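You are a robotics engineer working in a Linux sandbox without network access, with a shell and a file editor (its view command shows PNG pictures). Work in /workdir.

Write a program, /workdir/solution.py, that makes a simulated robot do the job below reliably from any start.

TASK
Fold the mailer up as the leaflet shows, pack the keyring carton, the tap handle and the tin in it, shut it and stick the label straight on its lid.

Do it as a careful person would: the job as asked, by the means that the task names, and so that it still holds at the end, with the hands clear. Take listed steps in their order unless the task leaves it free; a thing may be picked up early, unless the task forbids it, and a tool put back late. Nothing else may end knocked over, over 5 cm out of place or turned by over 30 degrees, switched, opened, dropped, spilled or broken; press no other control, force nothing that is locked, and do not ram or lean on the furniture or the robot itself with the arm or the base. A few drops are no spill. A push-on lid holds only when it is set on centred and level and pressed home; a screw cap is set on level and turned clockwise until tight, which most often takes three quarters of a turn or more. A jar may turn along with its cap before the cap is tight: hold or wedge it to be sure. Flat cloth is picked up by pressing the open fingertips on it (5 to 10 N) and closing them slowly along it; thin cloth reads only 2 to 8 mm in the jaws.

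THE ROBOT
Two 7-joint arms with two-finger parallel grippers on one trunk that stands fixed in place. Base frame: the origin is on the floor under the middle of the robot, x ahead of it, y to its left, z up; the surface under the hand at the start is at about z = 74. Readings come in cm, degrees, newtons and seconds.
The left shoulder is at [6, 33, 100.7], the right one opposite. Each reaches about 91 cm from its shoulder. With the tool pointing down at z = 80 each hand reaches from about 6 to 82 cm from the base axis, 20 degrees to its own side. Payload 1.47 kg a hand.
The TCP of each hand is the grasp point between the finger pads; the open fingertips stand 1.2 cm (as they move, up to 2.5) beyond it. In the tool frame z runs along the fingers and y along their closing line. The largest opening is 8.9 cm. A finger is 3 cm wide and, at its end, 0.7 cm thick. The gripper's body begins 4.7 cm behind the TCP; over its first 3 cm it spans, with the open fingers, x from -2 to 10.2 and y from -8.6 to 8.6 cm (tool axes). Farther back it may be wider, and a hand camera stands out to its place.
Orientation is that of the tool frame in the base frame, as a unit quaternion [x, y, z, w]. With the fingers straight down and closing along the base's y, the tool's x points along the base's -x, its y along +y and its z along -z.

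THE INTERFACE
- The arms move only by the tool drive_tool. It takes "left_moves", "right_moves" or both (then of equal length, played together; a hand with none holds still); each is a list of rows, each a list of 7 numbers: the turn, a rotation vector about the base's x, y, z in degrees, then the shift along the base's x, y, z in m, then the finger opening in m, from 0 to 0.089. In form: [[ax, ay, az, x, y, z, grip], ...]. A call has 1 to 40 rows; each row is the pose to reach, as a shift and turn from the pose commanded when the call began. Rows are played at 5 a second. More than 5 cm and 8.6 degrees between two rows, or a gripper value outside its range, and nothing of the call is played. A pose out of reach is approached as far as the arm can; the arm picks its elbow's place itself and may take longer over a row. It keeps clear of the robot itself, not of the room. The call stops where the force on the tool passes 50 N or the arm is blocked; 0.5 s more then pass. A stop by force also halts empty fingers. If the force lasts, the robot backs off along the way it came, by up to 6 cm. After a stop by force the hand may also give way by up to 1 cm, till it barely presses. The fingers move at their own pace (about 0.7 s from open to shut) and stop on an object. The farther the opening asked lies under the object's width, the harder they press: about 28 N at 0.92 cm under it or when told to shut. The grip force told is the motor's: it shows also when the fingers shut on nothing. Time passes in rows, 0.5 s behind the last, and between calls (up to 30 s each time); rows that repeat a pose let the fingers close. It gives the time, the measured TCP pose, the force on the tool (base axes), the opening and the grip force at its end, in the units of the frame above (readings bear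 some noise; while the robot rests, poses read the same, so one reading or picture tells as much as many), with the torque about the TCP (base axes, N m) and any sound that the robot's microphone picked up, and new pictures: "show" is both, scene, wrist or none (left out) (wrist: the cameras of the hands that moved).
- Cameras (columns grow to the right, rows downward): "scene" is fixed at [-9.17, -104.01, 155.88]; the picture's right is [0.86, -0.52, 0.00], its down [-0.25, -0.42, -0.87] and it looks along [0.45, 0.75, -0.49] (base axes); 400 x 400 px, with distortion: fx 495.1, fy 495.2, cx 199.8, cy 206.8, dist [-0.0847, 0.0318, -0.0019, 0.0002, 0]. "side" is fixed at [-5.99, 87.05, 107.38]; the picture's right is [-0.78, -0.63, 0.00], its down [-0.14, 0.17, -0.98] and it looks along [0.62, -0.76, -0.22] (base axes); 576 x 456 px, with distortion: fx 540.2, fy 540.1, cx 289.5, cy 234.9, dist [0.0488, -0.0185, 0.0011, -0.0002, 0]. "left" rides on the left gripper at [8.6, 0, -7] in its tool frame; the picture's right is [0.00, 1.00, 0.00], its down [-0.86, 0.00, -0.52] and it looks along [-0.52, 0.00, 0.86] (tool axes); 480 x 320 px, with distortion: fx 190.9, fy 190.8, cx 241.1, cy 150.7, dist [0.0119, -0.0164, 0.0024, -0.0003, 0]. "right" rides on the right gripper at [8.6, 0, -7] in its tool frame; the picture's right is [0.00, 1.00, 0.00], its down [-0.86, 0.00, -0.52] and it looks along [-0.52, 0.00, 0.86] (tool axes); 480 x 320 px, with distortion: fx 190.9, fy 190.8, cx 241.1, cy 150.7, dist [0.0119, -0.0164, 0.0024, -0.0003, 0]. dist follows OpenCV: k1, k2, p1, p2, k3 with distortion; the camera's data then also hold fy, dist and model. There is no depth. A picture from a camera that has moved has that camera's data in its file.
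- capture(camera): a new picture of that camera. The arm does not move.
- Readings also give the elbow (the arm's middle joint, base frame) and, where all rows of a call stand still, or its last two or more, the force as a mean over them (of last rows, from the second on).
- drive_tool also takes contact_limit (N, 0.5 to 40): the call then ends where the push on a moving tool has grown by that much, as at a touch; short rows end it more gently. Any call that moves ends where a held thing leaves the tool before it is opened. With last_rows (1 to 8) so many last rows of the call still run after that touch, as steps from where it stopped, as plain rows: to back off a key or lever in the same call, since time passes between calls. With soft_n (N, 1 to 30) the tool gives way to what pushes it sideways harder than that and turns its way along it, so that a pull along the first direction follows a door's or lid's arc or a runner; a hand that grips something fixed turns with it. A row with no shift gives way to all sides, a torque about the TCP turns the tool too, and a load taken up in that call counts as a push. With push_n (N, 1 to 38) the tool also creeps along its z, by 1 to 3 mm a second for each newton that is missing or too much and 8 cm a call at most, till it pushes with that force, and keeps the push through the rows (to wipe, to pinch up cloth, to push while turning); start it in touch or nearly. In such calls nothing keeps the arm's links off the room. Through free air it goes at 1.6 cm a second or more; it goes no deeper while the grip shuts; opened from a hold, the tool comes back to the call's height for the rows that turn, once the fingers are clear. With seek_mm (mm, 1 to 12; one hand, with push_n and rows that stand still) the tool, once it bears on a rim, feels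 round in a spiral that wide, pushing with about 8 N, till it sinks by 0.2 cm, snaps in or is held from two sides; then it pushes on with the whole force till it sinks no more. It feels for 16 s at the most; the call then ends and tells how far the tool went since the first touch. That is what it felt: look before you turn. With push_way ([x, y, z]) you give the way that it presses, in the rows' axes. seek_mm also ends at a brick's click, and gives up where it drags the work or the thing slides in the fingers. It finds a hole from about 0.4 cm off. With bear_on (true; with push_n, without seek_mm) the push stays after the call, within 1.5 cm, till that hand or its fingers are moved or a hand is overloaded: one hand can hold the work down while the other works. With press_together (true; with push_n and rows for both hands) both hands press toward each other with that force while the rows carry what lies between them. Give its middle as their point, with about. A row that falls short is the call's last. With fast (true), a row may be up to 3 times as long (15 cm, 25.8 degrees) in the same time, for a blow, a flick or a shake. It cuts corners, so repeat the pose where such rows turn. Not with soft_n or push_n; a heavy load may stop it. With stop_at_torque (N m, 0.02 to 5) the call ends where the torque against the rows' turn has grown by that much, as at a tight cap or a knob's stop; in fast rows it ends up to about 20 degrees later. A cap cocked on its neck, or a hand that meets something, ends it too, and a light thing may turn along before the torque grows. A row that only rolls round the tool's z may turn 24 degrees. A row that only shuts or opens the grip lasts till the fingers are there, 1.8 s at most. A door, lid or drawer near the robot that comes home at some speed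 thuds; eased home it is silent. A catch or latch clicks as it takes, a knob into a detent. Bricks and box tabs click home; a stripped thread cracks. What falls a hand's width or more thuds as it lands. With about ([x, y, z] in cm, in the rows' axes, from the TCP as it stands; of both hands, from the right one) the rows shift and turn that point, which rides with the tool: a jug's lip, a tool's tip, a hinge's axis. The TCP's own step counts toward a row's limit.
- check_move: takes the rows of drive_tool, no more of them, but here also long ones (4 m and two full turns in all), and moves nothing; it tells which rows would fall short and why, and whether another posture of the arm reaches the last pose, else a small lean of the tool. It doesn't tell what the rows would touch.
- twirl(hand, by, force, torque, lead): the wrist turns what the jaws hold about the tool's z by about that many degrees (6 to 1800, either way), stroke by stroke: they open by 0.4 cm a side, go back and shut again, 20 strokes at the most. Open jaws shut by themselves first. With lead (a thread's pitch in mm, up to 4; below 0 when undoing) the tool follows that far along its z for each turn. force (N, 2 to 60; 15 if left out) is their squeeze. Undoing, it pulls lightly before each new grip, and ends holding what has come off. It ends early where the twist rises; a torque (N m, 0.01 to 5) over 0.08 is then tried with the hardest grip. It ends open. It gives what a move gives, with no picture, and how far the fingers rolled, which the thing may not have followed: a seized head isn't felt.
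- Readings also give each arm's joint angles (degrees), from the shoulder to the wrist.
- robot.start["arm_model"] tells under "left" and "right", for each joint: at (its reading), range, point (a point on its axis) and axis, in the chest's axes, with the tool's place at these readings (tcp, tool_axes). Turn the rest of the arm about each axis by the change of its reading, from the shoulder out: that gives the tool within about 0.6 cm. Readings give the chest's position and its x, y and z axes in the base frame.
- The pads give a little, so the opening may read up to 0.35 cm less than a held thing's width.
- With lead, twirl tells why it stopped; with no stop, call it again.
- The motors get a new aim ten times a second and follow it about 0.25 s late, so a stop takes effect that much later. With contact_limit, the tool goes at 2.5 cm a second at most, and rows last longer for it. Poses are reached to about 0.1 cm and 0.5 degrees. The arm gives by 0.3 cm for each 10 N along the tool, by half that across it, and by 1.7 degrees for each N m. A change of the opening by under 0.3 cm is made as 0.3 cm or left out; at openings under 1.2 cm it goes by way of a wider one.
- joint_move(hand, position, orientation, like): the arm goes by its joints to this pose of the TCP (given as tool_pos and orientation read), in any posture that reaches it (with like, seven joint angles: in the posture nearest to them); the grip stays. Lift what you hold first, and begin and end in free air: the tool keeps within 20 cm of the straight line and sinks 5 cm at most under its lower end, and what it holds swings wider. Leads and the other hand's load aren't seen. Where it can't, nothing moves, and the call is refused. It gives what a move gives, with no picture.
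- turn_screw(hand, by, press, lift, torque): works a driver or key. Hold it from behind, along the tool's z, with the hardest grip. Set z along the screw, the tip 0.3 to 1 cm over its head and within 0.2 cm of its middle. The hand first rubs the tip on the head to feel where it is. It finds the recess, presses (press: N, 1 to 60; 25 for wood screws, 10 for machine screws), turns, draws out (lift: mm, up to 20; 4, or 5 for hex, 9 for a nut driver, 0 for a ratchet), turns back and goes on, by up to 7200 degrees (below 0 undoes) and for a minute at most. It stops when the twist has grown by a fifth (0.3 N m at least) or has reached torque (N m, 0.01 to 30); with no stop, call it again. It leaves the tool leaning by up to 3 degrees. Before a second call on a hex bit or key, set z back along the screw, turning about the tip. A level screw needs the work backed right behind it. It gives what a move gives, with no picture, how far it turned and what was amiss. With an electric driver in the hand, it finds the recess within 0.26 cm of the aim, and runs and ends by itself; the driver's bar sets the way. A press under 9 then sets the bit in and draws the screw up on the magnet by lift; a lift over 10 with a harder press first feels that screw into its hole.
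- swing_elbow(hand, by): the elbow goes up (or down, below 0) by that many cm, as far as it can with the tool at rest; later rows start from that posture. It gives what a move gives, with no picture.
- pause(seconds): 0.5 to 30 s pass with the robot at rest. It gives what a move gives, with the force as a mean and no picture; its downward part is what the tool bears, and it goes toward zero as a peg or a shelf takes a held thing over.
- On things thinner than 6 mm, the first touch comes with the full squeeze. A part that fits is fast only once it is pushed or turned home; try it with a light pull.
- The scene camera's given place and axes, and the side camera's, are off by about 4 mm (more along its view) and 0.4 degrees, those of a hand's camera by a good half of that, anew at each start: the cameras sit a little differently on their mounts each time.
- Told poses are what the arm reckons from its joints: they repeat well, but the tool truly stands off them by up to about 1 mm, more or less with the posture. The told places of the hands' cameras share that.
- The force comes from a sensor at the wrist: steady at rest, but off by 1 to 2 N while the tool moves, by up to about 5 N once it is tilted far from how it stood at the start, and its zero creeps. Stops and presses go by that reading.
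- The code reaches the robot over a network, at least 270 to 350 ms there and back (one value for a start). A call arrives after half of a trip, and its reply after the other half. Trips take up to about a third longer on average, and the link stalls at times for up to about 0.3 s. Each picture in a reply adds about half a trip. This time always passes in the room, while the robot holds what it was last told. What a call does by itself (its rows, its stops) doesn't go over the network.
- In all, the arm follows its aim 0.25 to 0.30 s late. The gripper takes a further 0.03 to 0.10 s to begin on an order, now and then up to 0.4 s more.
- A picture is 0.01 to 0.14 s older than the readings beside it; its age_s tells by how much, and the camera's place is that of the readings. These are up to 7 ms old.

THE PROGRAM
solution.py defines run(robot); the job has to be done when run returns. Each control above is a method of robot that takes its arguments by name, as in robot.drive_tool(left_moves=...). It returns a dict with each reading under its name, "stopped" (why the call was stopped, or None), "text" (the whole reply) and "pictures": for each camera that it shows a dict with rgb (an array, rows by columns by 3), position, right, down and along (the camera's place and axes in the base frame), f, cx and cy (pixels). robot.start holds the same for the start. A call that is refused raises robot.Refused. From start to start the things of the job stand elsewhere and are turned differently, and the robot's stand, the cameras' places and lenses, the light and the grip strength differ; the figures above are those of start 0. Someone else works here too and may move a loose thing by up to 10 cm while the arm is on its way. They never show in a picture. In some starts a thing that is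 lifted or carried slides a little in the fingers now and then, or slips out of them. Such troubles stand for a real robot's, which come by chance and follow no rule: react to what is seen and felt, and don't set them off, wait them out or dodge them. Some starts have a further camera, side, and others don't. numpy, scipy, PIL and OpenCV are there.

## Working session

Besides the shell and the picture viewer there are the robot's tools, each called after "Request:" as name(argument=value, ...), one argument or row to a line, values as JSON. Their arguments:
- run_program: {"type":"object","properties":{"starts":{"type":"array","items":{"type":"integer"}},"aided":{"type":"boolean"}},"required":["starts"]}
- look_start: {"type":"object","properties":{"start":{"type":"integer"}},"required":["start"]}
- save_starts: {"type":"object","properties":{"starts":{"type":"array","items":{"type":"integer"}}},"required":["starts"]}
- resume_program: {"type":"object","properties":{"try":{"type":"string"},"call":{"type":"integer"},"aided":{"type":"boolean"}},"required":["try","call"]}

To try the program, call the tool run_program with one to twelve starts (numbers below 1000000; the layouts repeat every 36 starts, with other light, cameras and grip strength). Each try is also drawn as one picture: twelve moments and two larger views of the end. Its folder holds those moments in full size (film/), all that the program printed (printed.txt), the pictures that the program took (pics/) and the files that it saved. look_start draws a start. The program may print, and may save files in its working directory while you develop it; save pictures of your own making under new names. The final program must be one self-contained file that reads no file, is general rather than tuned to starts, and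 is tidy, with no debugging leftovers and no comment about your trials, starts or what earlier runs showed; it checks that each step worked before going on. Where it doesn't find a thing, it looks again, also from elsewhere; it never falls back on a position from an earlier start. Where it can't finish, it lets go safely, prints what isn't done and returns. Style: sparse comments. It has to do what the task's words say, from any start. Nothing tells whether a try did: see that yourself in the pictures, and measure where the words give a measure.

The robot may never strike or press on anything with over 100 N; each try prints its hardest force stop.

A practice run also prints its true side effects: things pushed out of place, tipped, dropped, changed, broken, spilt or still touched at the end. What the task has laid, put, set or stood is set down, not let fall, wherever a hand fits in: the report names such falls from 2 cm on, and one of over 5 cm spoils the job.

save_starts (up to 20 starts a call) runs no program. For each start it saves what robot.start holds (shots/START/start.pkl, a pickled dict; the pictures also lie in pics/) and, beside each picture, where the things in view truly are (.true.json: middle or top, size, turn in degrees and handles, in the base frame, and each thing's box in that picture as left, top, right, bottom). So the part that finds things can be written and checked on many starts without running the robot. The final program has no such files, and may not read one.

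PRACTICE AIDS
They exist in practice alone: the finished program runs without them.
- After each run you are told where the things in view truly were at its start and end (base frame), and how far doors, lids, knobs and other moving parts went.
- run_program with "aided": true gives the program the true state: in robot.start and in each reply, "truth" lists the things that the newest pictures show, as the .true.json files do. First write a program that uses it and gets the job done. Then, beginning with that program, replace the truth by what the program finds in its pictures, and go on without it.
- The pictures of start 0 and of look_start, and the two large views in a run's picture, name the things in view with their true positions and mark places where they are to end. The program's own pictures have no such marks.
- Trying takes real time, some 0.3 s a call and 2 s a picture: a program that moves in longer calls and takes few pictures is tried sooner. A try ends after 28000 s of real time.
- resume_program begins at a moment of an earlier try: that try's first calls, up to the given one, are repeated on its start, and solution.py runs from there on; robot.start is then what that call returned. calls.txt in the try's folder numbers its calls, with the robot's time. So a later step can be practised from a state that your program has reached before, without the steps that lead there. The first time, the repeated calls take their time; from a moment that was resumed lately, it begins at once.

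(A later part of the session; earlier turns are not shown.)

```bash
cd /workdir; cat src/e_moves.py; cat r611.py
```

```text
from d_eyes import *
from b_arms import *


# Each stage below moves hand s of the arms A about the frame B. In a rehearsal the senses read NaN.

def bounded(value, low, high): return float(np.clip(np.nan_to_num(value), low, high))


def press(A, s, at, force, depth=0.67):
    """Presses down with that force; at(h) is the pose at the height h over the surface."""
    A.go(s, [at(6), at(1.5), at(0.6)], dwell=1)
    A.tare(s)
    A.go(s, [at(-depth)], step=0.25, dwell=1)
    felt = A.force(s)[2]
    if felt < 2:
        raise Trouble('there was nothing to press on')
    A.go(s, [A.shifted(s, -UP * bounded((force - felt) * depth / max(felt, 12 * depth), 0.2 - depth, 1))], dwell=1)


def slide(A, paths, force):
    """Presses on a thing with the shut fingers of one hand or both, and takes it along the hands' paths."""
    for s, path in paths.items():
        away = path[:, :2] - SHOULDER[s]
        F, R = Frame(path[0], bearing(away[0] + away[-1]), path[0, 2]), tool(s, 0, 180, ramp(norm(away).max(), 35, 78, 5, 35))
        press(A, s, lambda h: F.tip([0, 0, h], R, x=-1.5), force, force / 24)
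    A.together({s: [A.shifted(s, point - path[0]) for point in (*path[1:], path[-1])] for s, path in paths.items()},
               push_n=force, push_way=[0, 0, -1])
    for s in paths:
        A.go(s, [A.shifted(s, 3.5 * UP)])


def hold_base(A, B, s):
    press(A, s, lambda h: B.tip([0, -s * 0.5, CARD + h], tool(s, 45, 90), 4, x=-1.5), 25)


def hold_side(A, B, s):
    press(A, s, lambda h: B.tip([0, s * 18.5, CARD + h], tool(s, 50, 90), 7, x=-1.5), 25)


def hold_front(A, B, s):
    def at(d, grip, out=0, down=0): return B.tip([-HALF_U - out, s * (3.3 + d * sin(45)), 5.2 + d * cos(45) - down], tool(s, 45, 90), grip)
    A.go(s, [at(6, 5, 1), at(0, 5, 1), at(0, 2, 0.2), at(0, 0)], dwell=3)
    if not_within(A.opening(s), 0.12, 1):
        raise Trouble('the front wall is not between the fingers')
    A.go(s, [at(0, 0, 0, 0.5)], dwell=1)


def hold_wall(A, B, s):
    """The fingers are nearly shut before they come level with the packed things."""
    def at(d, grip, out=0): return B.tip([-1.6 - out, s * 8.98, 4.7 + d], tool(s, 0, 0, 20), grip)
    A.go(s, [at(6, 4, 1), at(3.5, 4), at(1.6, 4), at(1.6, 4), at(1.6, 1.7)], dwell=3)
    A.go(s, [at(0, 1.7), at(0, 0)], step=0.6, dwell=3)
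    if not_within(A.opening(s), 0.3, 1.6):
        raise Trouble('the side wall is not between the fingers')
    A.go(s, [at(-0.4, 0)], dwell=1)


def shift_tray(A, B, s, goal):
    """Takes the tray to the goal by the wall that is held."""
    p, R, grip = A.shifted(s, 0.5 * UP)
    A.go(s, [(p, R, grip), (goal.at(B.local(p)), rz(wrap(goal.yaw - B.yaw)) * R, grip)], step=0.7, turn=2, dwell=1)


def pry(A, B, s, spot, way, along, R, grip, push, lift):
    """One finger raises the card's edge by friction, then the other, still low, takes it over.

    Returns the hand's tilt and pose(shift, lean, yaw) for the low finger, the shift counted from the edge as it lay.
    """
    spot, way, along = (np.array([*p, 0.0]) for p in (spot, way, along))
    span, forward = grip + 0.4, B.R.apply(way)
    x, y = np.copysign(1.5, R.apply([1, 0, 0]) @ way), np.copysign(span / 2, -R.apply([0, 1, 0]) @ along)
    tilt, behind = np.degrees(np.arcsin(lift / span)), -way * span * sin(4)

    def pose(shift, lean, yaw=-4):
        turn = Rot.from_rotvec(np.cross(along, way) * np.radians(yaw)) * Rot.from_rotvec(np.cross(along, UP) * np.radians(lean))
        return B.tip(spot + shift, turn * R, grip, x, y)

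    def first(h, gap=0, lean=-1): return pose(behind - way * gap + UP * h, lean, 4)
    A.go(s, [first(4, 0.8), first(1.5, 0.8), first(0.6, 0.8)], dwell=1)
    A.tare(s)
    A.go(s, [first(-0.13, 0.8)], step=0.25, dwell=2)
    sink = bounded((4 - A.force(s)[2]) / 25, -0.15, 0.2)
    for down in (sink, 0, 0):
        A.go(s, [A.shifted(s, -UP * down)], dwell=7, push_n=push + 1, push_way=forward.tolist())
        if not -A.force(s) @ forward < 0.7 * push:
            break
    spot = spot + B.R.inv().apply(A.pose(s)[0] - first(0)[0])
    A.go(s, [first(0.28)], dwell=1)
    spot = spot + way * bounded((push + A.force(s) @ forward) / 17, -0.2, 0.35)
    A.go(s, [first(0.28), first(0.28), first(0.38, 0, tilt)], turn=4)
    A.go(s, [pose(UP * 0.38, tilt, 0), pose(UP * 0.38, tilt)])
    return tilt, pose


def lift_front(A, B, s):
    tilt, pose = pry(A, B, s, (-HALF_U - WALL, s * 2), (1, 0), (0, -s), tool(s), 3.6, 9, 0.8)
    def arc(a, back=0): return pose(np.array([WALL * (1 - cos(a)) + ramp(a, 20, 45, 0.05, -0.2) - back, 0, WALL * sin(a) - 0.4]), tilt)
    A.go(s, [arc(a) for a in range(10, 66, 5)], dwell=2)
    A.go(s, [arc(50, 0.5), arc(35, 0.5), arc(25, 1.5)])


def lift_back(A, B, s):
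    """Raises the back wall by the front edge of the lid's wing."""
    r, slant = 15.28, 18.7
    tilt, pose = pry(A, B, s, (HALF_U + r, s * 9.9), -ray(s * slant), s * ray(90 + s * slant), tool(s, 0, slant), 2.6, 5.5, 0.9)

    def arc(a, back=0):
        shift = np.array([r * (cos(a) - 1) + back, 0, r * sin(a) - 0.5 - ramp(a, 55, 80, 0, 1)])
        return pose(shift, ramp(a, 10, 45, tilt, -45), ramp(a, 10, 60, -4, -slant))
    A.go(s, [arc(a) for a in np.arange(5, 71, 2.5)], dwell=2)
    A.go(s, [arc(a, 0.5) for a in range(60, 29, -10)] + [arc(25, 2)])


def behind_wing(B, s, a, back=0):
    lap = ramp(a, 55, 80, 1.5, 2.5) * cos(45)
    r = 15.2 - lap * (a > 90)
    p = [HALF_U + r * cos(a) + 0.14 * sin(a) + back, s * (10 - lap), r * sin(a) - lap * (a <= 90)]
    return B.tip(p, rz(s * ramp(a, 20, 70, 12, 0)) * tool(s, 45), x=1.5)


def fold_back(A, B, s):
    """A crease keeps little more than half of a bend, so the wall goes nearly flat to stand upright afterwards."""
    def low(a, r=6): return B.tip([HALF_U + r * cos(a) + 0.14 * sin(a), s * 5, 0.44 + r * sin(a) - 0.14 * cos(a)], tool(s, 30), x=1.5)
    start = int(np.clip(B.angles['back'] - 12, 15, 60))
    A.go(s, [behind_wing(B, s, start, 2)] + [behind_wing(B, s, a) for a in range(start + 3, 133, 5)] + [behind_wing(B, s, 135)])
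    A.go(s, [low(133, 10), low(135, 7)] + [low(a) for a in (140, 145, 150, 155, 160, 164, 166, 168, 170, 172)], dwell=30)
    A.go(s, [low(135, 7), low(133, 10)] + [behind_wing(B, s, a) for a in range(130, 69, -10)])


def square_back(A, B, s):
    start = min(B.angles['back'] - 15, 62)
    A.go(s, [behind_wing(B, s, start, 1)] + [behind_wing(B, s, a) for a in np.linspace(start + 2, 99, 8)], dwell=6)
    A.go(s, [behind_wing(B, s, a) for a in (95, 85, 75)] + [behind_wing(B, s, 68, 1)])


def fold_front(A, B, s):
    def at(a, back=0):
        r = WALL - 1.2 * (a > 90)
        p = [-HALF_U - r * cos(a) - 0.14 * sin(a) - back, s * 3, 0.14 + r * sin(a) - 0.14 * cos(a) - 1.2 * (a <= 90)]
        return B.tip(p, tool(s, 0, 0, ramp(a, 90, 130, 0, 10)), x=-1.5)
    A.go(s, [at(15, 1.5)] + [at(a) for a in range(15, 136, 5)], dwell=8)
    A.go(s, [at(a) for a in range(125, 59, -10)] + [at(60, 1.5)])


def fold_back_ear(A, B, s):
    def at(u, v, h, swing, lean): return B.tip([HALF_U + u, s * (EAR_V + v), h], rz(s * swing) * tool(s, lean, 90))
    behind = ramp(B.angles['back ear', s], -35, 10, 4.8, 2.8) + ramp(B.angles['back'], 60, 90, 1.2, 0)
    A.go(s, [at(behind, 7, 4.6, -8, 54), at(behind, 3.5, 2.1, -8, 54)])
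    A.go(s, [at(0, 3.5, 2.1, -8, 54), at(-1.8, 3.2, 2.1, 8, 55), at(-3, 2.6, 2.1, 35, 56), at(-3.7, 1.2, 2.4, 48, 51),
             at(-3.7, -1, 2.6, 54, 49), at(-2.9, -2.8, 2.6, 59, 49), at(-1.3, -3.4, 2.3, 62, 51)], step=1.2, dwell=5)
    A.go(s, [at(-4, -3.4, 3.5, 58, 49), at(-6, -2.5, 6, 50, 47), at(-8, -1, 11, 30, 42)], step=2)


def fold_front_ear(A, B, s):
    def at(u, v, h=2.4): return B.tip([-HALF_U - u, s * (EAR_V + v), h], tool(s, 25, 0, 5))
    A.go(s, [at(5.5, 3.6, 9), at(5.5, 3.6)])
    A.go(s, [at(*p) for p in ((1, 3.6), (-1, 3.3), (-2.6, 2.4), (-3.2, 0.6), (-3.5, -1.2), (-3.6, -2.6), (-3.2, -3.4), (-2.4, -3.5))], step=1.1, dwell=3)
    A.go(s, [at(-3.8, -3.2, 3), at(-4.2, -2.8, 6), at(-4.2, -1.5, 9)], step=2)


def side_point(outer, roll, r=INNER):
    """(out, up) from the side's crease to the underside of its inner wall, r along it."""
    return OUTER * ray(outer) + TOP * ray(outer + min(0.7 * roll, 90)) + r * ray(outer + roll) + 0.14 * ray(outer + roll - 90) + [0, 0.14]


def side_bends(B, s): return B.angles['outer', s], B.angles['top', s] + B.angles['inner', s]
def side_raised(B, s): return side_point(*side_bends(B, s))[1] > 3.2
def side_rolled(B, s): return min(np.subtract(side_bends(B, s), (25, 75))) > 0


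def overhang(B, s):
    """How much farther the hand has to lean to keep clear of a lid or a wing that is bent forward."""
    return ramp(B.angles['back'] + B.angles['lid'], 92, 115, 0, 24) + ramp(B.angles['wing', s], 5, 20, 0, 8)


def lift_side(A, B, s):
    full = OUTER + TOP + INNER
    tilt, pose = pry(A, B, s, (1.5, s * (HALF_V + full)), (0, -s), (-1, 0), tool(s, 0, 90), 3.6, 7, 0.8)

    def arc(outer, roll, lean=tilt, yaw=-4):
        out, up = side_point(outer, roll)
        return pose(np.array([0, s * (out - full), up - 0.3]), lean, yaw)
    A.go(s, [arc(*bend) for bend in ((2, 5), (3, 9), (4, 14), (6, 22), (10, 30), (16, 36))], step=0.8)
    A.go(s, [arc(18, 36, -28), arc(18, 36, -28, 0), arc(18, 36, -28, 4)])
    A.go(s, [on_side(B, s, 30, 38, grip=3.6), on_side(B, s, 42, 40, grip=2.5)], step=1.2)


def on_side(B, s, outer, roll, depth=2.5, back=0, grip=0):
    """The fingers reach that deep past the side's edge and push it, later the face. They turn about the corner that touches."""
    out, up = side_point(outer, roll) - [0, depth] if outer + roll < 90 else side_point(outer, roll, INNER - depth)
    R = tool(s, 0, ramp(outer, 47, 90, 93, 0), np.interp(outer, (30, 47, 70, 90), (22, 16, 16, 8)) + ramp(outer, 30, 60, 0, overhang(B, s)))
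    return B.tip([-2.1, s * (HALF_V + out + back), up], R, grip, 1.5, s * (grip / 2 - 0.4))


def roll_side(A, B, s):
    """Stands the outer wall up and lays the inner wall over the box. A side that has sprung back is pushed low, or only its top would bend."""
    outer, roll, depth, start = 47, 42, 2.5, side_bends(B, s)
    if side_raised(B, s):
        (outer, roll), depth = np.maximum(start, (outer, roll)), np.clip(side_point(*start)[1] - 0.9, depth, 5)
        A.go(s, [on_side(B, s, *start, depth, 2)] + [on_side(B, s, *bend, depth) for bend in np.linspace(start, (outer, roll), 5)], step=1.2)
    A.go(s, [on_side(B, s, a, roll, depth) for a in np.linspace(outer, 90, 6)], step=1.2)
    A.go(s, [on_side(B, s, 90, *place) for place in np.linspace((roll, depth), (94, 2.1), 6)], step=1, dwell=2)
    A.go(s, [side_jaw(B, s, *side_point(90, 82, 4.2), grip) for grip in np.linspace(0, 8.4, 7)], step=1.5, dwell=3)
    if not A.go(s, [side_jaw(B, s, -4.6, 5.5, 8.4), side_jaw(B, s, -4.5, 5.2, 6)], step=0.7, contact_limit=10):
        raise Trouble('the hand came down on the side')


def side_jaw(B, s, v, h, grip, finger=-1, lean=0):
    """The inner (-1) or the outer finger at (v, h) from the side's crease."""
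    return B.tip([-0.6, s * (HALF_V + v), h], tool(s, lean, 0, min(7 + overhang(B, s), ramp(h, 1.5, 5, 19, 28))), grip, y=s * finger * grip / 2)


def right_side(A, B, s):
    """Stands a rolled side up again that has sprung back. Pressed too soon, its inner wall would catch on the ears."""
    def at(outer, gap, r, tilt=24): return side_jaw(B, s, *(r * ray(outer) + gap * ray(outer - 90)), 5.2, 1, min(90 - outer + tilt, 56))
    outer = float(np.clip(side_bends(B, s)[0], 35, 90))
    A.go(s, [at(outer, 1, r) for r in (11, 8, 6.5, 5.7)], step=1.5)
    A.go(s, [at(a, 0.25, 5.6) for a in np.linspace(outer, 90, 8)], step=1, dwell=1)
    A.go(s, [at(90, 0.25, 5.6, tilt) for tilt in (16, 8, 0)], turn=4)


def close_side(A, B, s):
    """Pinches the inner wall down against the outer, low, where its tab has to slide over the base."""
    places = (-4.5, 4.8, 5), (-4.3, 4, 4.5), (-3.9, 2.8, 4.1), (-3.4, 1.9, 3.6), (-2.8, 1.4, 3)
    if not A.go(s, [side_jaw(B, s, *place) for place in places], step=0.8, dwell=1, contact_limit=24):
        raise Trouble('the inner wall does not go down')
    A.go(s, [side_jaw(B, s, 0.14, 1.3, grip, 1) for grip in (2.5, 2, 1.5)])
    for _ in range(5):
        A.go(s, [(*side_jaw(B, s, 0.14, 1.3, 1, 1)[:2], 0)], dwell=6)
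        if not A.opening(s) > 1.1:
            break
    if A.opening(s) < 0.6:
        raise Trouble('the side is not between the fingers')
    A.go(s, [A.shifted(s, 0, 2.5), A.shifted(s, 0, 2.5), A.shifted(s, UP * 8, 2.5)])


def seat_side(A, B, s):
    def at(h): return B.tip([ramp(overhang(B, s), 0, 15, -0.6, -2.4), s * 8.6, h], tool(s, 0, 35))
    A.go(s, [at(9), at(9), at(7.8)])
    A.go(s, [at(6)], step=0.3, dwell=2)
    A.go(s, [A.shifted(s, 3 * UP)])


def over_item(F, item, h, spare=None):
    """The hand holds the item h over the table; with spare, its fingers are that much wider than the item."""
    return *F.tip([0, 0, h + 0.6], tool(1, 0, 0, item.pitch), item.width)[:2], item.width + (spare or -item.squeeze)


def pick_up(A, F, s, item):
    A.go(s, [over_item(F, item, 6, 2), over_item(F, item, 2, 2)])
    if not A.go(s, [over_item(F, item, 0, 2)], step=0.7, contact_limit=6):
        raise Trouble(f'a finger came down on something by the {item.name}')
    A.go(s, [over_item(F, item, 0, 0.3), over_item(F, item, 0)], dwell=3)
    if not_within(A.opening(s) - item.width, 0.4 - item.squeeze, 0.5):
        raise Trouble(f'the {item.name} is not between the fingers')
    A.loaded = True
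    A.go(s, [over_item(F, item, 2.5)], step=1.3)


def bring(A, B, s, item, F):
    """Carries the item low over the table to the box's side, and turns it as it is to lie."""
    u, v, _ = B.local(F.o)
    stops = [Frame(B.at([min(u, 16), max(v, 28), 0]), F.yaw), Frame(B.at([0, 28, 0]), F.yaw), Frame(B.at([0, 28, 0]), B.yaw + item.turn)]
    A.go(s, [over_item(G, item, 2.5) for G in stops], step=2.5, turn=7)


def over_box(B, item, u, v, h, spare=None):
    return *B.tip([item.u + u, v, h + 0.6], tool(1, 0, item.turn, item.pitch or 14), item.width)[:2], item.width + (spare or -item.squeeze)


def stow(A, B, s, item, floor, slid=(0, 0)):
    """Lifts the item over the wall and sets it down on what lies in the box."""
    def at(u, v, *rest): return over_box(B, item, u - slid[0], v - slid[1], *rest)
    A.go(s, [at(-3, 18, 2.8), at(-3, 18, 8.4), at(-0.7, 0, 8.4)], step=2.5)
    for u in (0, 0.6, -0.6):
        A.go(s, [at(u - 0.3, 0, 7.8)])
        A.go(s, [at(u, 0, 5.5), at(u, 0, floor - 0.8)], step=0.6, contact_limit=4)
        if not A.pose(s)[0][2] > at(u, 0, floor + 1)[0][2]:
            break
        A.go(s, [at(u - 0.3, 0, 8.4)])
    else:
        raise Trouble(f'the {item.name} does not go down into the box')
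    A.loaded = False
    A.go(s, [A.shifted(s, 0, item.width + 0.5)], dwell=2)
    A.go(s, [at(u - 0.8, 0, floor + 6, 0.5), at(u - 2, 0, floor + 11, 0.5)])


def put_back(A, B, s, item, F):
    u, v, _ = B.local(A.cmd[s][0])
    if abs(v) < 16:
        A.go(s, [over_box(B, item, *p) for p in ((u - item.u, v, 8.4), (-3, 18, 8.4), (-3, 18, 2.8))], step=2.5)
    A.go(s, [over_item(F, item, 2.5)], step=2.5)
    A.go(s, [over_item(F, item, -0.5)], step=0.6, contact_limit=4)
    A.loaded = False
    A.go(s, [A.shifted(s, 0, item.width + 2)], dwell=2)


def fold_wing(A, B, s):
    def at(u, v, swing, h=11.8): return B.tip([HALF_U + u, s * (8.22 + v), h], rz(s * swing) * tool(s, 48, 90))
    A.go(s, [at(3, 8, -8, 14), at(3, 4.8, -8)])
    A.go(s, [at(0, 4.8, -8), at(-2.5, 4.4, 8), at(-4.2, 3.2, 30), at(-5, 1.2, 45), at(-4.7, -1.5, 55), at(-3.5, -3.4, 62), at(-1.6, -4.3, 66)], step=1.2, dwell=8)
    A.go(s, [at(-4.5, -4, 62), at(-7, -2.5, 55, 13), at(-8, 0, 38, 16)], step=2)


def fold_flap(A, B, s):
    """Takes the upright flap loosely between the fingers, from the side, and rolls it forward."""
    def at(a, grip, out=0):
        r = 3.6 + out * cos(75)
        p = [HALF_U - 0.4 - r * sin(a), s * (4.5 + out * sin(75)), CARD / 2 + WALL + LID + r * cos(a)]
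        return B.tip(p, ry(-a) * tool(s, 75, 270), grip)
    A.go(s, [at(0, 5, 5), at(0, 5), at(0, 1.5), at(0, 0.7)], dwell=2)
    A.go(s, [at(a, 0.7) for a in range(8, 97, 8)], dwell=5)
    A.go(s, [at(85, 0.7), at(70, 0.7), at(55, 0.7), at(55, 3), at(55, 3), at(55, 3, 4)])


def lid_point(lid, r, gap=0):
    """(u, h) of a point r along the lid, on its outer side."""
    return np.array([HALF_U, CARD / 2 + WALL]) + r * ray(90 + lid) + gap * ray(lid)


def limp(B): return B.angles['lid'] > 14


def on_flap(B, s, lid, flap, up=0):
    """The flap's edge lies under the shut fingers at first; later their corner pushes its face."""
    lap = 3.3 if limp(B) else 2.3
    u, h = lid_point(lid, LID) + FLAP * ray(90 + lid + flap) + 0.14 * ray(lid + flap) - lap * ray(90 + max(lid + flap, 94))
    return B.tip([u, -s * 2.6, h + up], tool(s, 12, 0, 4), x=-1.5)


def on_lid(B, s, lid, gap=0, r=5.5):
    u, h = lid_point(lid, r, 0.15 + 0.3 * sin(lid) + gap)
    return B.tip([u, s * ramp(r, 0, 5.5, 2.8, 4.5), h], rz(-s * 14) * tool(s, 55, 0, -18), x=1.5)


def tuck_flap(A, B, s):
    """Hand s bends the flap under while the other lowers the lid. Their pushes cancel, so the box stays in place.

    A lid that was bent before comes down by itself; then the other hand stands behind the box meanwhile.
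    """
    lid, flap = B.angles['lid'], B.angles['flap']
    def behind(gap): return on_lid(B, -s, 0, gap, -2.8) if limp(B) else on_lid(B, -s, lid, gap + 0.8)
    p, *rest = behind(0.5)
    A.go(-s, [(p + B.R.apply([0, -s * 5, 1]), *rest), behind(1.8), behind(0.3)])
    A.go(s, [on_flap(B, s, lid, flap, 4), on_flap(B, s, lid, flap, 1.5)], dwell=1)
    A.tare(s)
    bent = min(lid + 10, 48)
    A.go(s, [on_flap(B, s, *bend) for bend in np.linspace((lid, flap), (bent, 106), 7)], step=1.2)
    if norm(A.force(s)) < 1.2:
        raise Trouble('the finger has missed the flap')
    lids = np.linspace(bent, 64, 18)
    rows = {s: [on_flap(B, s, angle, min(106 + 2.4 * k, 128, 179 - angle)) for k, angle in enumerate(lids)]}
    if limp(B):
        A.together(rows)
        A.go(s, [on_flap(B, s, 62, 119, -2.2)], step=0.4)
        A.go(-s, [behind(1.2), on_lid(B, -s, 0, 1.2, 4), on_lid(B, -s, 45, 1.5)], step=3)
        A.go(-s, [on_lid(B, -s, angle) for angle in (50, 57, 64)], step=0.7)
    else:
        A.together(rows | {-s: [on_lid(B, -s, angle, max(1.6 - 0.4 * k, 0)) for k, angle in enumerate(lids)]})
    A.go(s, [A.shifted(s, B.R.apply(d)) for d in ([-1, 0, 0.3], [-2, s, 2], [-5, s * 8, 7])], step=1.5)


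def press_lid(A, B, s):
    A.go(s, [on_lid(B, s, angle) for angle in np.linspace(max(B.angles['lid'], 52) + 4, 96, 7)], step=0.6, dwell=5, contact_limit=38)
    A.go(s, [A.shifted(s, 4 * UP)])


def label_grip(F, swing, slope, v=0, h=0, grip=0, u=0):
    """The right hand lies on its side and holds the label's near right corner."""
    return F.tip([u - 0.1 - 3 * cos(swing), v - 2.6, h], rx(-slope) * rz(-swing) * tool(-1, 90, 180), grip, x=-1.5)


def peel_label(A, F, s, swing):
    def at(*place): return label_grip(F, swing, *place)
    A.go(s, [at(30, -8, 8, 2.4, -8 * sin(swing)), at(14, -6, 1.5, 2.4, -6 * sin(swing)), at(14, 0, 0.1, 2.4)], dwell=1)
    A.go(s, [at(14, 0, 0.1, 1), at(14, 0, 0.1)], dwell=3)
    A.go(s, [at(*p) for p in ((25, 0.1, 0.5), (35, 0.3, 1), (45, 0.7, 1.8), (45, 1.4, 3), (45, 2.2, 4.4), (45, 2.5, 7))], step=0.4, turn=3)
    A.go(s, [at(45, 0, 12, 0, -3)])


def lay_label(A, F, s, swing):
    def at(*place): return label_grip(F, swing, *place)
    A.go(s, [at(45, 1.5, 12), at(45, 1.5, 8)], step=3, turn=6, dwell=2)
    A.go(s, [at(*p) for p in ((45, 1.8, 5.5), (45, 1.4, 4.5), (43, 0.8, 3.2), (40, 0.4, 2.2), (36, 0.2, 1.5), (33, 0.15, 1.1))], step=0.5, dwell=1)


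def pin_label(A, F, s):
    A.go(s, [F.tip([0, v, h], tool(s, 40, 270), x=1.5) for v, h in ((6, 5), (2.5, 1.5))])
    A.go(s, [F.tip([0, 2.5, h], tool(s, 40, 270), x=1.5) for h in (0.5, -0.5)], step=1, dwell=2)


def leave_label(A, F, s, swing):
    def at(*place): return label_grip(F, swing, *place)
    A.go(s, [at(33, 0.42, 1.52, 1.4)], dwell=3)
    A.go(s, [at(33, 0.45 - d, 1.5 + 0.1 * d, 1.4, -0.3 * d) for d in (0.7, 1.5, 3, 6)], step=0.7)


def smooth_label(A, F, s):
    """Presses the label down, from the end that is stuck on to the other."""
    for v in (3.4, 1.7, 0, -1.7, -3.4):
        A.go(s, [F.tip([0, v, h], tool(s), 0) for h in (2.5, 1.2, 0.5, 0.15, -0.2, -0.5, -0.5, -0.5, 2.5)])
job=revive(robot,'079_start611')
if ticket('r611')==0:
    job.settle(partial(job.wall_wants,1)); print('locked',job.locked)
else:
    keep=overhang
    def overhang(B,s): return 0
    job.side(-1); overhang=keep
    def close_side(A, B, s):
        places = (-4.5, 4.8, 5), (-4.3, 4, 4.5), (-3.9, 2.8, 4.1), (-3.4, 1.9, 3.6), (-2.8, 1.4, 3)
        if not A.go(s, [side_jaw(B, s, *place) for place in places], step=0.8, dwell=1, contact_limit=24):
            raise Trouble('the inner wall does not go down')
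        A.go(s, [side_jaw(B, s, 0.14, 2.3, grip, 1) for grip in (2.5, 2, 1.5)])
        A.go(s, [(*side_jaw(B, s, 0.14, 2.3, 1, 1)[:2], 0)], dwell=6)
        A.go(s, [A.shifted(s, -1.4*UP)], step=0.25, dwell=3, contact_limit=38)
        A.go(s, [A.shifted(s, 0, 2.5), A.shifted(s, 0, 2.5), A.shifted(s, UP * 8, 2.5)])
    job.bend(-1, hold_front, square_back, {'back': 92})
    job.side(-1); print('locked',job.locked)
```

```bash
cd /workdir; cat src/g_job.py
```

```text
from f_layout import *


def tip_of(pose): return pose[0] + pose[1].apply([0, 0, tip_length(pose[2])])
def turned(pose, like): return Frame((0, 0), 0, 0).tip(tip_of(pose), like[1], like[2])


def overhead(s, point, h=20):
    """A pose from which the hand's camera sees the point, past the fingers."""
    away = point[:2] - SHOULDER[s]
    return backed(Frame(point, bearing(away) / 2, point[2]).tip([0, 0, 0], tool(s, 0, 90, ramp(norm(away), 52, 78, 0, 32))), h)


class Job:
    def __init__(self, robot):
        self.arms = Arms(robot)
        self.eyes = Eyes(self.arms)
        self.state, self.items, self.label, self.edge, self.place = None, {}, None, None, None
        self.holds, self.locked = dict.fromkeys(HAND), set()

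    @property
    def box(self): return Box(self.state)
    def others(self, item): return [placed(other.outline, F) for other, F in self.items.items() if other is not item]

    # Moving

    def home(self, s):
        if self.place is None:
            return np.array([52, 26 * s, TABLE + 38]), tool(s, 38, 90), 0
        p, R, grip = Frame(self.state[:2], np.clip(wrap(self.state[2]), -25, 25)).tip([-8, 20 * s, 23], tool(s, 40, 45))
        return np.r_[max(p[0], 35), p[1:]], R, grip

    def travel(self, s, way):
        x, y, _ = self.arms.cmd[s][0]
        self.arms.prepare(s, way, np.array([np.clip(x, 35, 50), s * max(s * y, 24), TABLE + 36]))

    def ready(self, s, B, *stages):
        """Turns the hand where it stands, in a posture that suits the stages."""
        way = rehearse(self.arms, B, s, stages)
        first = turned(self.arms.cmd[s], way[0])
        self.travel(s, [first, *between(first, way[0]), *way])
        return way[0]

    def begin(self, s, B, *stages):
        self.arms.go(s, [self.ready(s, B, *stages)])

    def move(self, s, pose):
        return self.attempt(self.travel, s, [pose])

    def go_home(self, s):
        self.travel(s, [self.home(s)])

    def finish(self, s):
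        self.arms.go(s, away_from(self.arms.cmd[s]))
        self.go_home(s)

    def work(self, s, *stages, frame=None):
        B = frame or self.box
        self.begin(s, B, *stages)
        for stage in stages:
            stage(self.arms, B, s)
        self.finish(s)

    def room_for(self, s, *stages, frame=None):
        return min(self.arms.room(s, rehearse(self.arms, frame or self.box, s, stages)), 10)

    def handy_work(self, stage, frame):
        self.work(max((-1, 1), key=lambda s: self.room_for(s, stage, frame=frame)), stage, frame=frame)

    def hold(self, s, holder):
        """Has hand s hold the mailer, and frees the other. A half-raised lid would tip the blank if both let go."""
        for _ in range(3):
            B = self.box
            if self.holds[s]:
                held, at = self.holds[s]
                if held is holder and norm(at.o - B.o) < 1.3 and abs(at.yaw - B.yaw) < 5:
                    return
                if held is hold_base and holder is hold_side:
                    self.hold(-s, hold_side)
                else:
                    self.let_go(s)
            if self.holds[-s] and holder is not hold_side:
                self.let_go(-s)
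            self.begin(s, B, holder)
            holder(self.arms, B, s)
            self.holds[s] = holder, B
            if self.holds[-s]:
                self.let_go(-s)
            self.look({'front': 90} if holder is hold_front else {})
        raise Trouble("the mailer doesn't stay where it is held")

    def let_go(self, s):
        A, wider = self.arms, 0.8 if self.holds[s] and self.holds[s][0] is hold_wall else 2.5
        self.holds[s] = None
        if norm(tip_of(A.cmd[s]) - tip_of(self.home(s))) > 6 and A.cmd[s][0][2] < TABLE + 30:
            if A.cmd[s][2] < A.opening(s) - 0.1:
                A.go(s, [A.shifted(s, 0, min(A.opening(s) + wider, 8.9))], dwell=2)
            A.go(s, [A.shifted(s, 1.5 * UP), *away_from(A.shifted(s, 1.5 * UP))])
        self.go_home(s)

    def free_hands(self):
        self.arms.loaded = False
        for s in sorted(HAND, key=lambda s: bool(self.holds[s])):
            for _ in range(3):
                try:
                    self.let_go(s)
                    break
                except Trouble as trouble:
                    print(f'Drawing back: {trouble}')

    def attempt(self, action, *arguments):
        try:
            action(*arguments)
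            return True
        except (Trouble, self.arms.robot.Refused) as trouble:
            print(f'Trouble: {trouble}')
            self.free_hands()
            return False

    # Looking

    def survey(self):
        A, E = self.arms, self.eyes
        for x, y in ((52, 24), (42, 36), (60, 20)):
            for s in sorted(HAND, key=lambda s: s * A.cmd[s][0][1]):
                self.move(s, (np.array([x, y * s, TABLE + 38]), tool(s, 0, 90), 0))
            views = [E.take(name) for name in HAND.values()]
            self.free_hands()
            views += [E.take(name) for name in HAND.values()]
            self.state, self.edge = E.find_blank([E.take('scene')] + views), E.table_edge(views)
            if self.state is not None:
                break
        else:
            raise Unfinished("the mailer wasn't found")
        table = Plan((self.edge, -65), (55, 130), 0.4)
        near = Plan((self.edge, -60), (42, 70), 0.4)
        score, self.label = max((E.find_label(view, near, self.edge) for view in views[1::2]), key=lambda found: found[0])
        if score < 0.9:
            self.seek_label()
        for chain in A.chains.values():
            chain.feeder = self.label.at([4.5, 0, 0])[:2]
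        for item in ITEMS:
            score, F = max((E.find_item(item, view, table, self.edge, self.state, self.label) for view in views[::2]), key=lambda found: found[0])
            self.items[item] = F
            if score < 0.7:
                self.seek(item)
        known = [placed(outline, self.box) for outline in BLANK] + [placed(item.outline, F) for item, F in self.items.items()]
        return Layout(A, self.edge, E.table_end(views[0], self.edge), self.label, E.find_leaflet(views[0], ROOM, known))

    def lookouts(self, s, last, z):
        """Looks from over the place where a thing was last, then from elsewhere: yields each view with the area to search."""
        near = [(last.o + shift, last.o, 20, 15) for shift in ([0, 0, 0], [-7, 5 * s, 4])]
        far = [np.array([x, y * s, z]) for y in (30, 45, 12) for x in (self.edge + 12, self.edge + 30)]
        for over, middle, height, radius in near + [(place, place, 30, 24) for place in far]:
            pose = overhead(s, over, height)
            if s * (pose[0] - self.arms.cmd[-s][0])[1] < 26:
                self.move(-s, (np.array([45, -42 * s, TABLE + 38]), tool(-s, 20, 90), 0))
            if self.move(s, pose):
                yield self.eyes.take(HAND[s]), around(middle, radius, radius / 60)

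    def seek(self, item):
        for retry in range(3):
            for k, (view, plan) in enumerate(self.lookouts(1, self.items[item], TABLE)):
                score, F = self.eyes.find_item(item, view, plan, self.edge, self.state, self.label, self.others(item))
                if score > 0.56 - 0.06 * retry:
                    close = k < 2 and norm(F.o - self.items[item].o) < 6
                    self.items[item] = self.eyes.fit_item(item, view, F)[0]
                    if close or retry == 2:
                        return
                    break
        raise Unfinished(f"the {item.name} wasn't found")

    def seek_label(self):
        for retry in range(3):
            for k, (view, plan) in enumerate(self.lookouts(-1, self.label, LABEL_Z)):
                score, F = self.eyes.find_label(view, plan, self.edge)
                if score > 0.75:
                    close = k < 2 and norm(F.o - self.label.o) < 6
                    self.label = self.eyes.fit_label(view, F)[0]
                    if close or retry == 2:
                        return
                    break
        raise Unfinished("the label wasn't found")

    def look(self, expected=None):
        """Finds how the mailer stands now; expected are the angles at which creases that were worked on should rest."""
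        for rise in (0, 8, 16):
            state = self.eyes.track([self.eyes.take(name) for name in HAND.values()], self.state, expected or {})
            if state is not None:
                self.state = state
                return
            self.free_hands()
            for s in HAND:
                self.move(s, backed(self.home(s), rise))
        raise Unfinished('the mailer was lost from sight')

    # Making room

    def slide(self, poses, z, spots, force, pace=0.9):
        """Takes a thing through the poses (x, y, yaw) by pressing on it; spots tells where, for each hand."""
        lengths = np.cumsum(np.r_[0, norm(np.diff(poses, axis=0) * [1, 1, 0.25]) + 1e-6])
        rows = np.arange(min(int(lengths[-1] / pace) + 8, 40))
        marks = np.cumsum(np.minimum(np.minimum(rows, len(rows) - rows), 5))
        poses = np.stack([np.interp(marks / marks[-1], lengths / lengths[-1], part) for part in poses.T], 1)
        paths = {s: np.c_[carried([spot], poses)[:, 0], np.full(len(poses), z)] for s, spot in spots.items()}
        for s in paths:
            self.begin(s, None, lambda A, *_: slide(A, paths, force))
        slide(self.arms, paths, force)

    def drag(self, item, spot):
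        F = self.items[item]
        self.slide(np.array([[*F.o[:2], 0], [*spot, 0]]), TABLE + item.thick, {1: (0, 0)}, 7)
        self.items[item] = Frame(spot, F.yaw)
        self.arms.go(1, away_from(self.arms.cmd[1]))

    def shove(self, route):
        """Slides the blank along the route, as far as one stroke goes. The fingers slip, so they go farther than it."""
        way = route - route[0]
        more = 1.35 + 0.5 / max(apart(route[0], route[-1]), 1)
        stroke = route[0] + more * way[np.minimum.accumulate((np.abs(way[:, 2]) <= 52) & (norm(way[:, :2]) <= 12))]
        across = ray(90 - (stroke[0, 2] + stroke[-1, 2]) / 2)
        self.slide(stroke, TABLE + CARD, {s: 10 * s * across for s in HAND}, 15, 0.5)
        for s in HAND:
            self.finish(s)

    def room_at(self, pose, lead):
        """The room of the arms in the most awkward stages, if the blank lies at the pose; it creeps away as it is worked on."""
        B = Box(np.r_[pose + [0.7, 0, 0], np.zeros(len(CREASES))])
        stages = (lead, lift_back), (lead, lift_front), (-1, hold_side), (-1, fold_back_ear), (1, fold_back_ear), (1, fold_wing)
        return min(self.room_for(s, stage, frame=B) for s, stage in stages)

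    def work_place(self, layout):
        """The pose for the folding, the hand that is to lead, and the arms' room there."""
        tried, best = [], (np.inf,)
        for cost, pose, lead in layout.work_places(self.state[:3], self.items):
            if cost < best[0] and len(tried) < 12 and all(apart(pose, other) > 2 or lead != s for other, s in tried):
                tried.append((pose, lead))
                room = self.room_at(pose, lead)
                best = min(best, (cost + 0.5 * np.clip(9 - room, 0, 20), pose, lead, room), key=lambda choice: choice[0])
        return best[1:]

    def make_room(self):
        """Brings the blank and the items to where the folding can be done; returns the hand that is to lead."""
        layout = self.survey()
        goal, lead, room = self.work_place(layout)
        drags, nudges, fresh, there = 0, 0, None, False
        for _ in range(36):
            now = self.state[:3].copy()
            if not there and apart(now, goal) < 5:
                faults = layout.faults(np.array([now, goal]), lead, 0.8)
                there = nudges > 3 or (faults[0] < faults[1] + 0.1 and self.room_at(now, lead) > min(room, 7) - 2)
            goal = now if there else goal
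            route = layout.route(now, goal, self.items)
            drag = layout.next_drag(now, goal, lead, route, self.items) if drags < 9 else None
            if drag:
                if fresh is drag[0]:
                    drags += 1
                    self.attempt(self.drag, *drag)
                fresh = drag[0]
                self.seek(fresh)
            elif there:
                self.state[2] = wrap(self.state[2])
                return lead
            else:
                fresh, nudges = None, nudges + (apart(now, goal) < 5)
                self.free_hands()
                self.attempt(self.shove, route)
                self.find_blank()
        raise Unfinished("the mailer couldn't be brought within reach")

    def find_blank(self):
        state = self.eyes.find_blank([self.eyes.take(name) for name in HAND.values()])
        if state is None:
            self.survey()
        else:
            self.state = state

    # Folding

    def held_work(self, s, holder, stage):
        self.hold(-s, holder)
        self.work(s, stage)

    def bend(self, s, holder, stage, expected):
        self.attempt(self.held_work, s, holder, stage)
        self.look(expected)

    def settle(self, wants):
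        """Works on the first lack that wants() tells of, until there is none; it asks for less as tries go on."""
        tries = Counter()
        while lacks := [want for want in wants() if self.box.angles[want[0]] < want[1] * (1 - 0.07 * tries[want[:2]])]:
            crease, least, action, *arguments = lacks[0]
            tries[crease, least] += 1
            if tries[crease, least] > 4:
                raise Unfinished(f"the crease {crease} doesn't stay bent")
            action(*arguments)

    def wall_wants(self, lead):
        """In their order: (crease, least angle, what to do about it)."""
        angles, bend = self.box.angles, self.bend
        if angles['back'] < 45:
            yield 'front', 19, bend, lead, hold_base, lift_front, {'front': 31}
        if angles['outer', -lead] < 25:
            yield 'back', 16, bend, lead, hold_base, lift_back, {'back': 25}
            if max(angles['back ear', s] for s in HAND) < 45:
                yield 'back', 83, bend, lead, hold_side, fold_back, {'back': 95, ('back ear', 1): -30, ('back ear', -1): -30}
            for s in (lead, -lead):
                yield ('back ear', s), 76, bend, s, hold_side, fold_back_ear, {('back ear', s): 90, 'back': 75}
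            yield 'back', 84, bend, -lead, hold_side, square_back, {'back': 92}
            yield 'front', 58, bend, -lead, hold_side, fold_front, {'front': 72}
        for s in (-lead, lead):
            if angles['outer', s] < 25:
                yield ('front ear', s), 78, bend, s, hold_front, fold_front_ear, {('front ear', s): 92}
            if not self.locked:
                yield 'back', 82, bend, s, hold_front, square_back, {'back': 92}
            if s not in self.locked:
                yield ('inner', s), np.inf, self.side, s

    def lock_side(self, s):
        self.hold(-s, hold_front)
        rise = [right_side] if side_rolled(self.box, s) else [roll_side] if side_raised(self.box, s) else [lift_side, roll_side]
        self.work(s, *rise, close_side, seat_side)

    def side(self, s):
        """The tab clicks into its slot; without that hold the side springs back."""
        self.arms.heard, stood = '', self.box.angles['outer', s] > 84
        self.attempt(self.lock_side, s)
        if 'click' not in self.arms.heard:
            self.look({('outer', s): 50, ('top', s): 55, ('inner', s): 48, ('wing', s): self.box.angles['wing', s]})
            if not stood or self.box.angles['outer', s] < 84:
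                return
        self.locked.add(s)
        for name, angle in (('outer', 90), ('top', 94), ('inner', 85), ('front ear', 90), ('back ear', 90)):
            self.state[SLOT[name, s]] = angle
        self.look({'back': 90})

    def fold_tray(self):
        lead = self.make_room()
        self.place = self.box
        self.free_hands()
        self.find_blank()
        self.settle(partial(self.wall_wants, lead))
        self.free_hands()

    def carry_tray(self, s):
        self.hold(s, hold_wall)
        shift_tray(self.arms, self.box, s, self.place)
        self.state[:3] = *self.place.o[:2], self.place.yaw

    def fetch_tray(self):
        """The tray creeps as it is worked on. Before it gets out of reach it is drawn back to where the folding began."""
        if norm(self.box.o - self.place.o) > ramp(self.box.o[0], 47, 52, 6, 2):
            self.attempt(self.carry_tray, max(HAND, key=lambda s: self.room_for(s, hold_wall)))
            self.free_hands()
            self.look()

    # Packing

    def carry_in(self, item, floor):
        A, B, F = self.arms, self.box, self.items[item]
        turns = [wrap(F.yaw + a - B.yaw - item.turn) for a in (0, 180)] if item.period else [0, 30, -30, 60, -60, 90]
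        gaps, fingers = ROOM.gaps(self.others(item)), grid((-1.5, 0, 1.5), np.outer((1, -1), item.width / 2 + np.array([0.5, 1.8])).ravel())

        def stages(F): return lambda A, _, s: pick_up(A, F, s, item), partial(bring, item=item, F=F), partial(stow, item=item, floor=floor)

        def merit(F):
            near = np.interp(ROOM.read(gaps, placed(fingers, F)).min(), (-1, 0.8, 3), (0, 12, 14))
            return min(A.room(1, rehearse(A, B, 1, stages(F))), 12) - 0.02 * abs(F.yaw - B.yaw - item.turn) + near
        F = max((Frame(F.o, B.yaw + item.turn + turn) for turn in turns), key=merit)
        self.begin(1, B, *stages(F))
        try:
            pick_up(A, F, 1, item)
            bring(A, B, 1, item, F)
            stow(A, B, 1, item, floor, self.slid(item))
        except Trouble:
            if A.loaded and A.opening(1) > item.width - item.squeeze + 0.4:
                put_back(A, B, 1, item, F)
            elif (np.abs(B.local(A.cmd[1][0])[:2]) < [4, 7]).all():
                return
            raise

    def slid(self, item):
        """How far the held item lies off the fingers' middle, along u and v. A round one can't be held far off it."""
        B = self.box
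        held = Frame(B.at([0, 28, 0]), B.yaw + item.turn, TABLE + 2.5)
        off, clear = self.eyes.held_off(item, self.eyes.take('left'), held, self.edge) if item.period else (0, 1)
        if abs(off) > 1.5 or clear < 0.6:
            raise Trouble(f'the {item.name} lies off centre in the fingers')
        return off * ray(item.turn)

    def pack(self):
        self.fetch_tray()
        floor = CARD
        for item in ITEMS:
            for _ in range(5):
                self.seek(item)
                done = self.attempt(self.carry_in, item, floor)
                self.free_hands()
                self.look()
                if done:
                    break
            else:
                raise Unfinished(f"the {item.name} couldn't be packed")
            floor += item.thick
            del self.items[item]

    # Shutting

    def close_lid(self):
        B = self.box
        if B.angles['flap'] > 88 and B.angles['lid'] > 50:
            return self.handy_work(press_lid, B)

        def stages(s): return lambda A, *_: tuck_flap(A, B, s), lambda A, *_: press_lid(A, B, -s)
        s = max((-1, 1), key=lambda s: min(self.room_for(hand, *stages(s)) for hand in HAND))
        for hand in (-s, s):
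            self.begin(hand, B, *stages(s))
        tuck_flap(self.arms, B, s)
        self.finish(s)
        self.look({'lid': 63, 'flap': 106})
        if self.box.angles['flap'] < 88:
            raise Trouble('the flap is not behind the front wall')
        press_lid(self.arms, self.box, -s)
        self.finish(-s)

    def lid_wants(self):
        for s in HAND:
            yield ('wing', s), 84, self.bend, s, hold_wall, fold_wing, {('wing', s): 93}
        s = max((-1, 1), key=lambda s: self.room_for(s, fold_flap))
        yield 'flap', 30, self.bend, s, hold_wall, fold_flap, {'flap': 44, 'lid': 3}

    def shut(self):
        self.fetch_tray()
        self.settle(self.lid_wants)
        self.free_hands()
        self.look({name: self.box.angles[name] for name in ('lid', 'flap')})
        for _ in range(4):
            self.look({'lid': 91, 'flap': 90} if self.attempt(self.close_lid) else {'lid': 25, 'flap': 65})
            if self.box.angles['lid'] > 72:
                self.state[[SLOT['lid'], SLOT['flap']]] = 91, 90
                return
        raise Unfinished("the lid doesn't stay shut")

    # Labelling

    def label_place(self, turn=0):
        B = Frame(self.state[:2], self.state[2] + turn)
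        return Frame(B.at([0.2, -1.9, 0]), B.yaw, TABLE + 7)

    def label_stages(self, swing):
        return lambda A, _, s: peel_label(A, self.label, s, swing), partial(lay_label, swing=swing), partial(leave_label, swing=swing)

    def label_grasp(self):
        """The swing of the hand about the label's corner, and the turn of the box, with which the arm can do it."""
        best = -np.inf, 0, 0
        for turn in (0, 20, 40, 60):
            for swing in (30, 15, 45, 0, 60, 75, 88):
                room = self.room_for(-1, *self.label_stages(swing), frame=self.label_place(turn))
                best = max(best, (room, swing, turn), key=lambda choice: choice[0])
                if room >= 7:
                    return swing, turn
        return best[1:]

    def turn_box(self, turn):
        self.slide(self.state[:3] + np.linspace(0, [0, 0, 1.2 * turn], 13), TABLE + 6.8, {s: (0, 8 * s) for s in HAND}, 8)
        self.state[2] += turn
        for s in HAND:
            self.finish(s)

    def stick_label(self, swing):
        A, F = self.arms, self.label_place()
        stages = self.label_stages(swing)
        pin = self.ready(1, F, pin_label)
        self.begin(-1, F, *stages)
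        for stage in stages[:2]:
            stage(A, F, -1)
        A.go(1, [pin])
        pin_label(A, F, 1)
        stages[2](A, F, -1)
        self.finish(-1)
        self.let_go(1)

    def put_label(self):
        for _ in range(3):
            self.seek_label()
            for _ in range(3):
                swing, turn = self.label_grasp()
                if not turn:
                    break
                self.free_hands()
                self.attempt(self.turn_box, turn)
                self.look()
            self.attempt(self.stick_label, swing)
            self.look()
            if self.label_on_lid():
                self.attempt(self.handy_work, smooth_label, self.label_place())
                return
        raise Unfinished("the label isn't on the lid")

    def label_on_lid(self):
        goal = self.label_place()
        F, found = self.eyes.fit_label(self.eyes.take('right'), goal, (2, 1.5, 1, 0.6, 0.3, 0.3))
        return found > 0.4


def run(robot):
    job = Job(robot)
    steps = [('folding the mailer', job.fold_tray), ('packing', job.pack),
             ('shutting the lid', job.shut), ('labelling', job.put_label)]
    for k, (_, step) in enumerate(steps):
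        try:
            step()
        except (Unfinished, Trouble, robot.Refused) as reason:
            job.free_hands()
            print(f"Stopped, because {reason}. Not done: {', '.join(name for name, _ in steps[k:])}.")
            return
    print('The mailer is packed, shut and labelled.')
```

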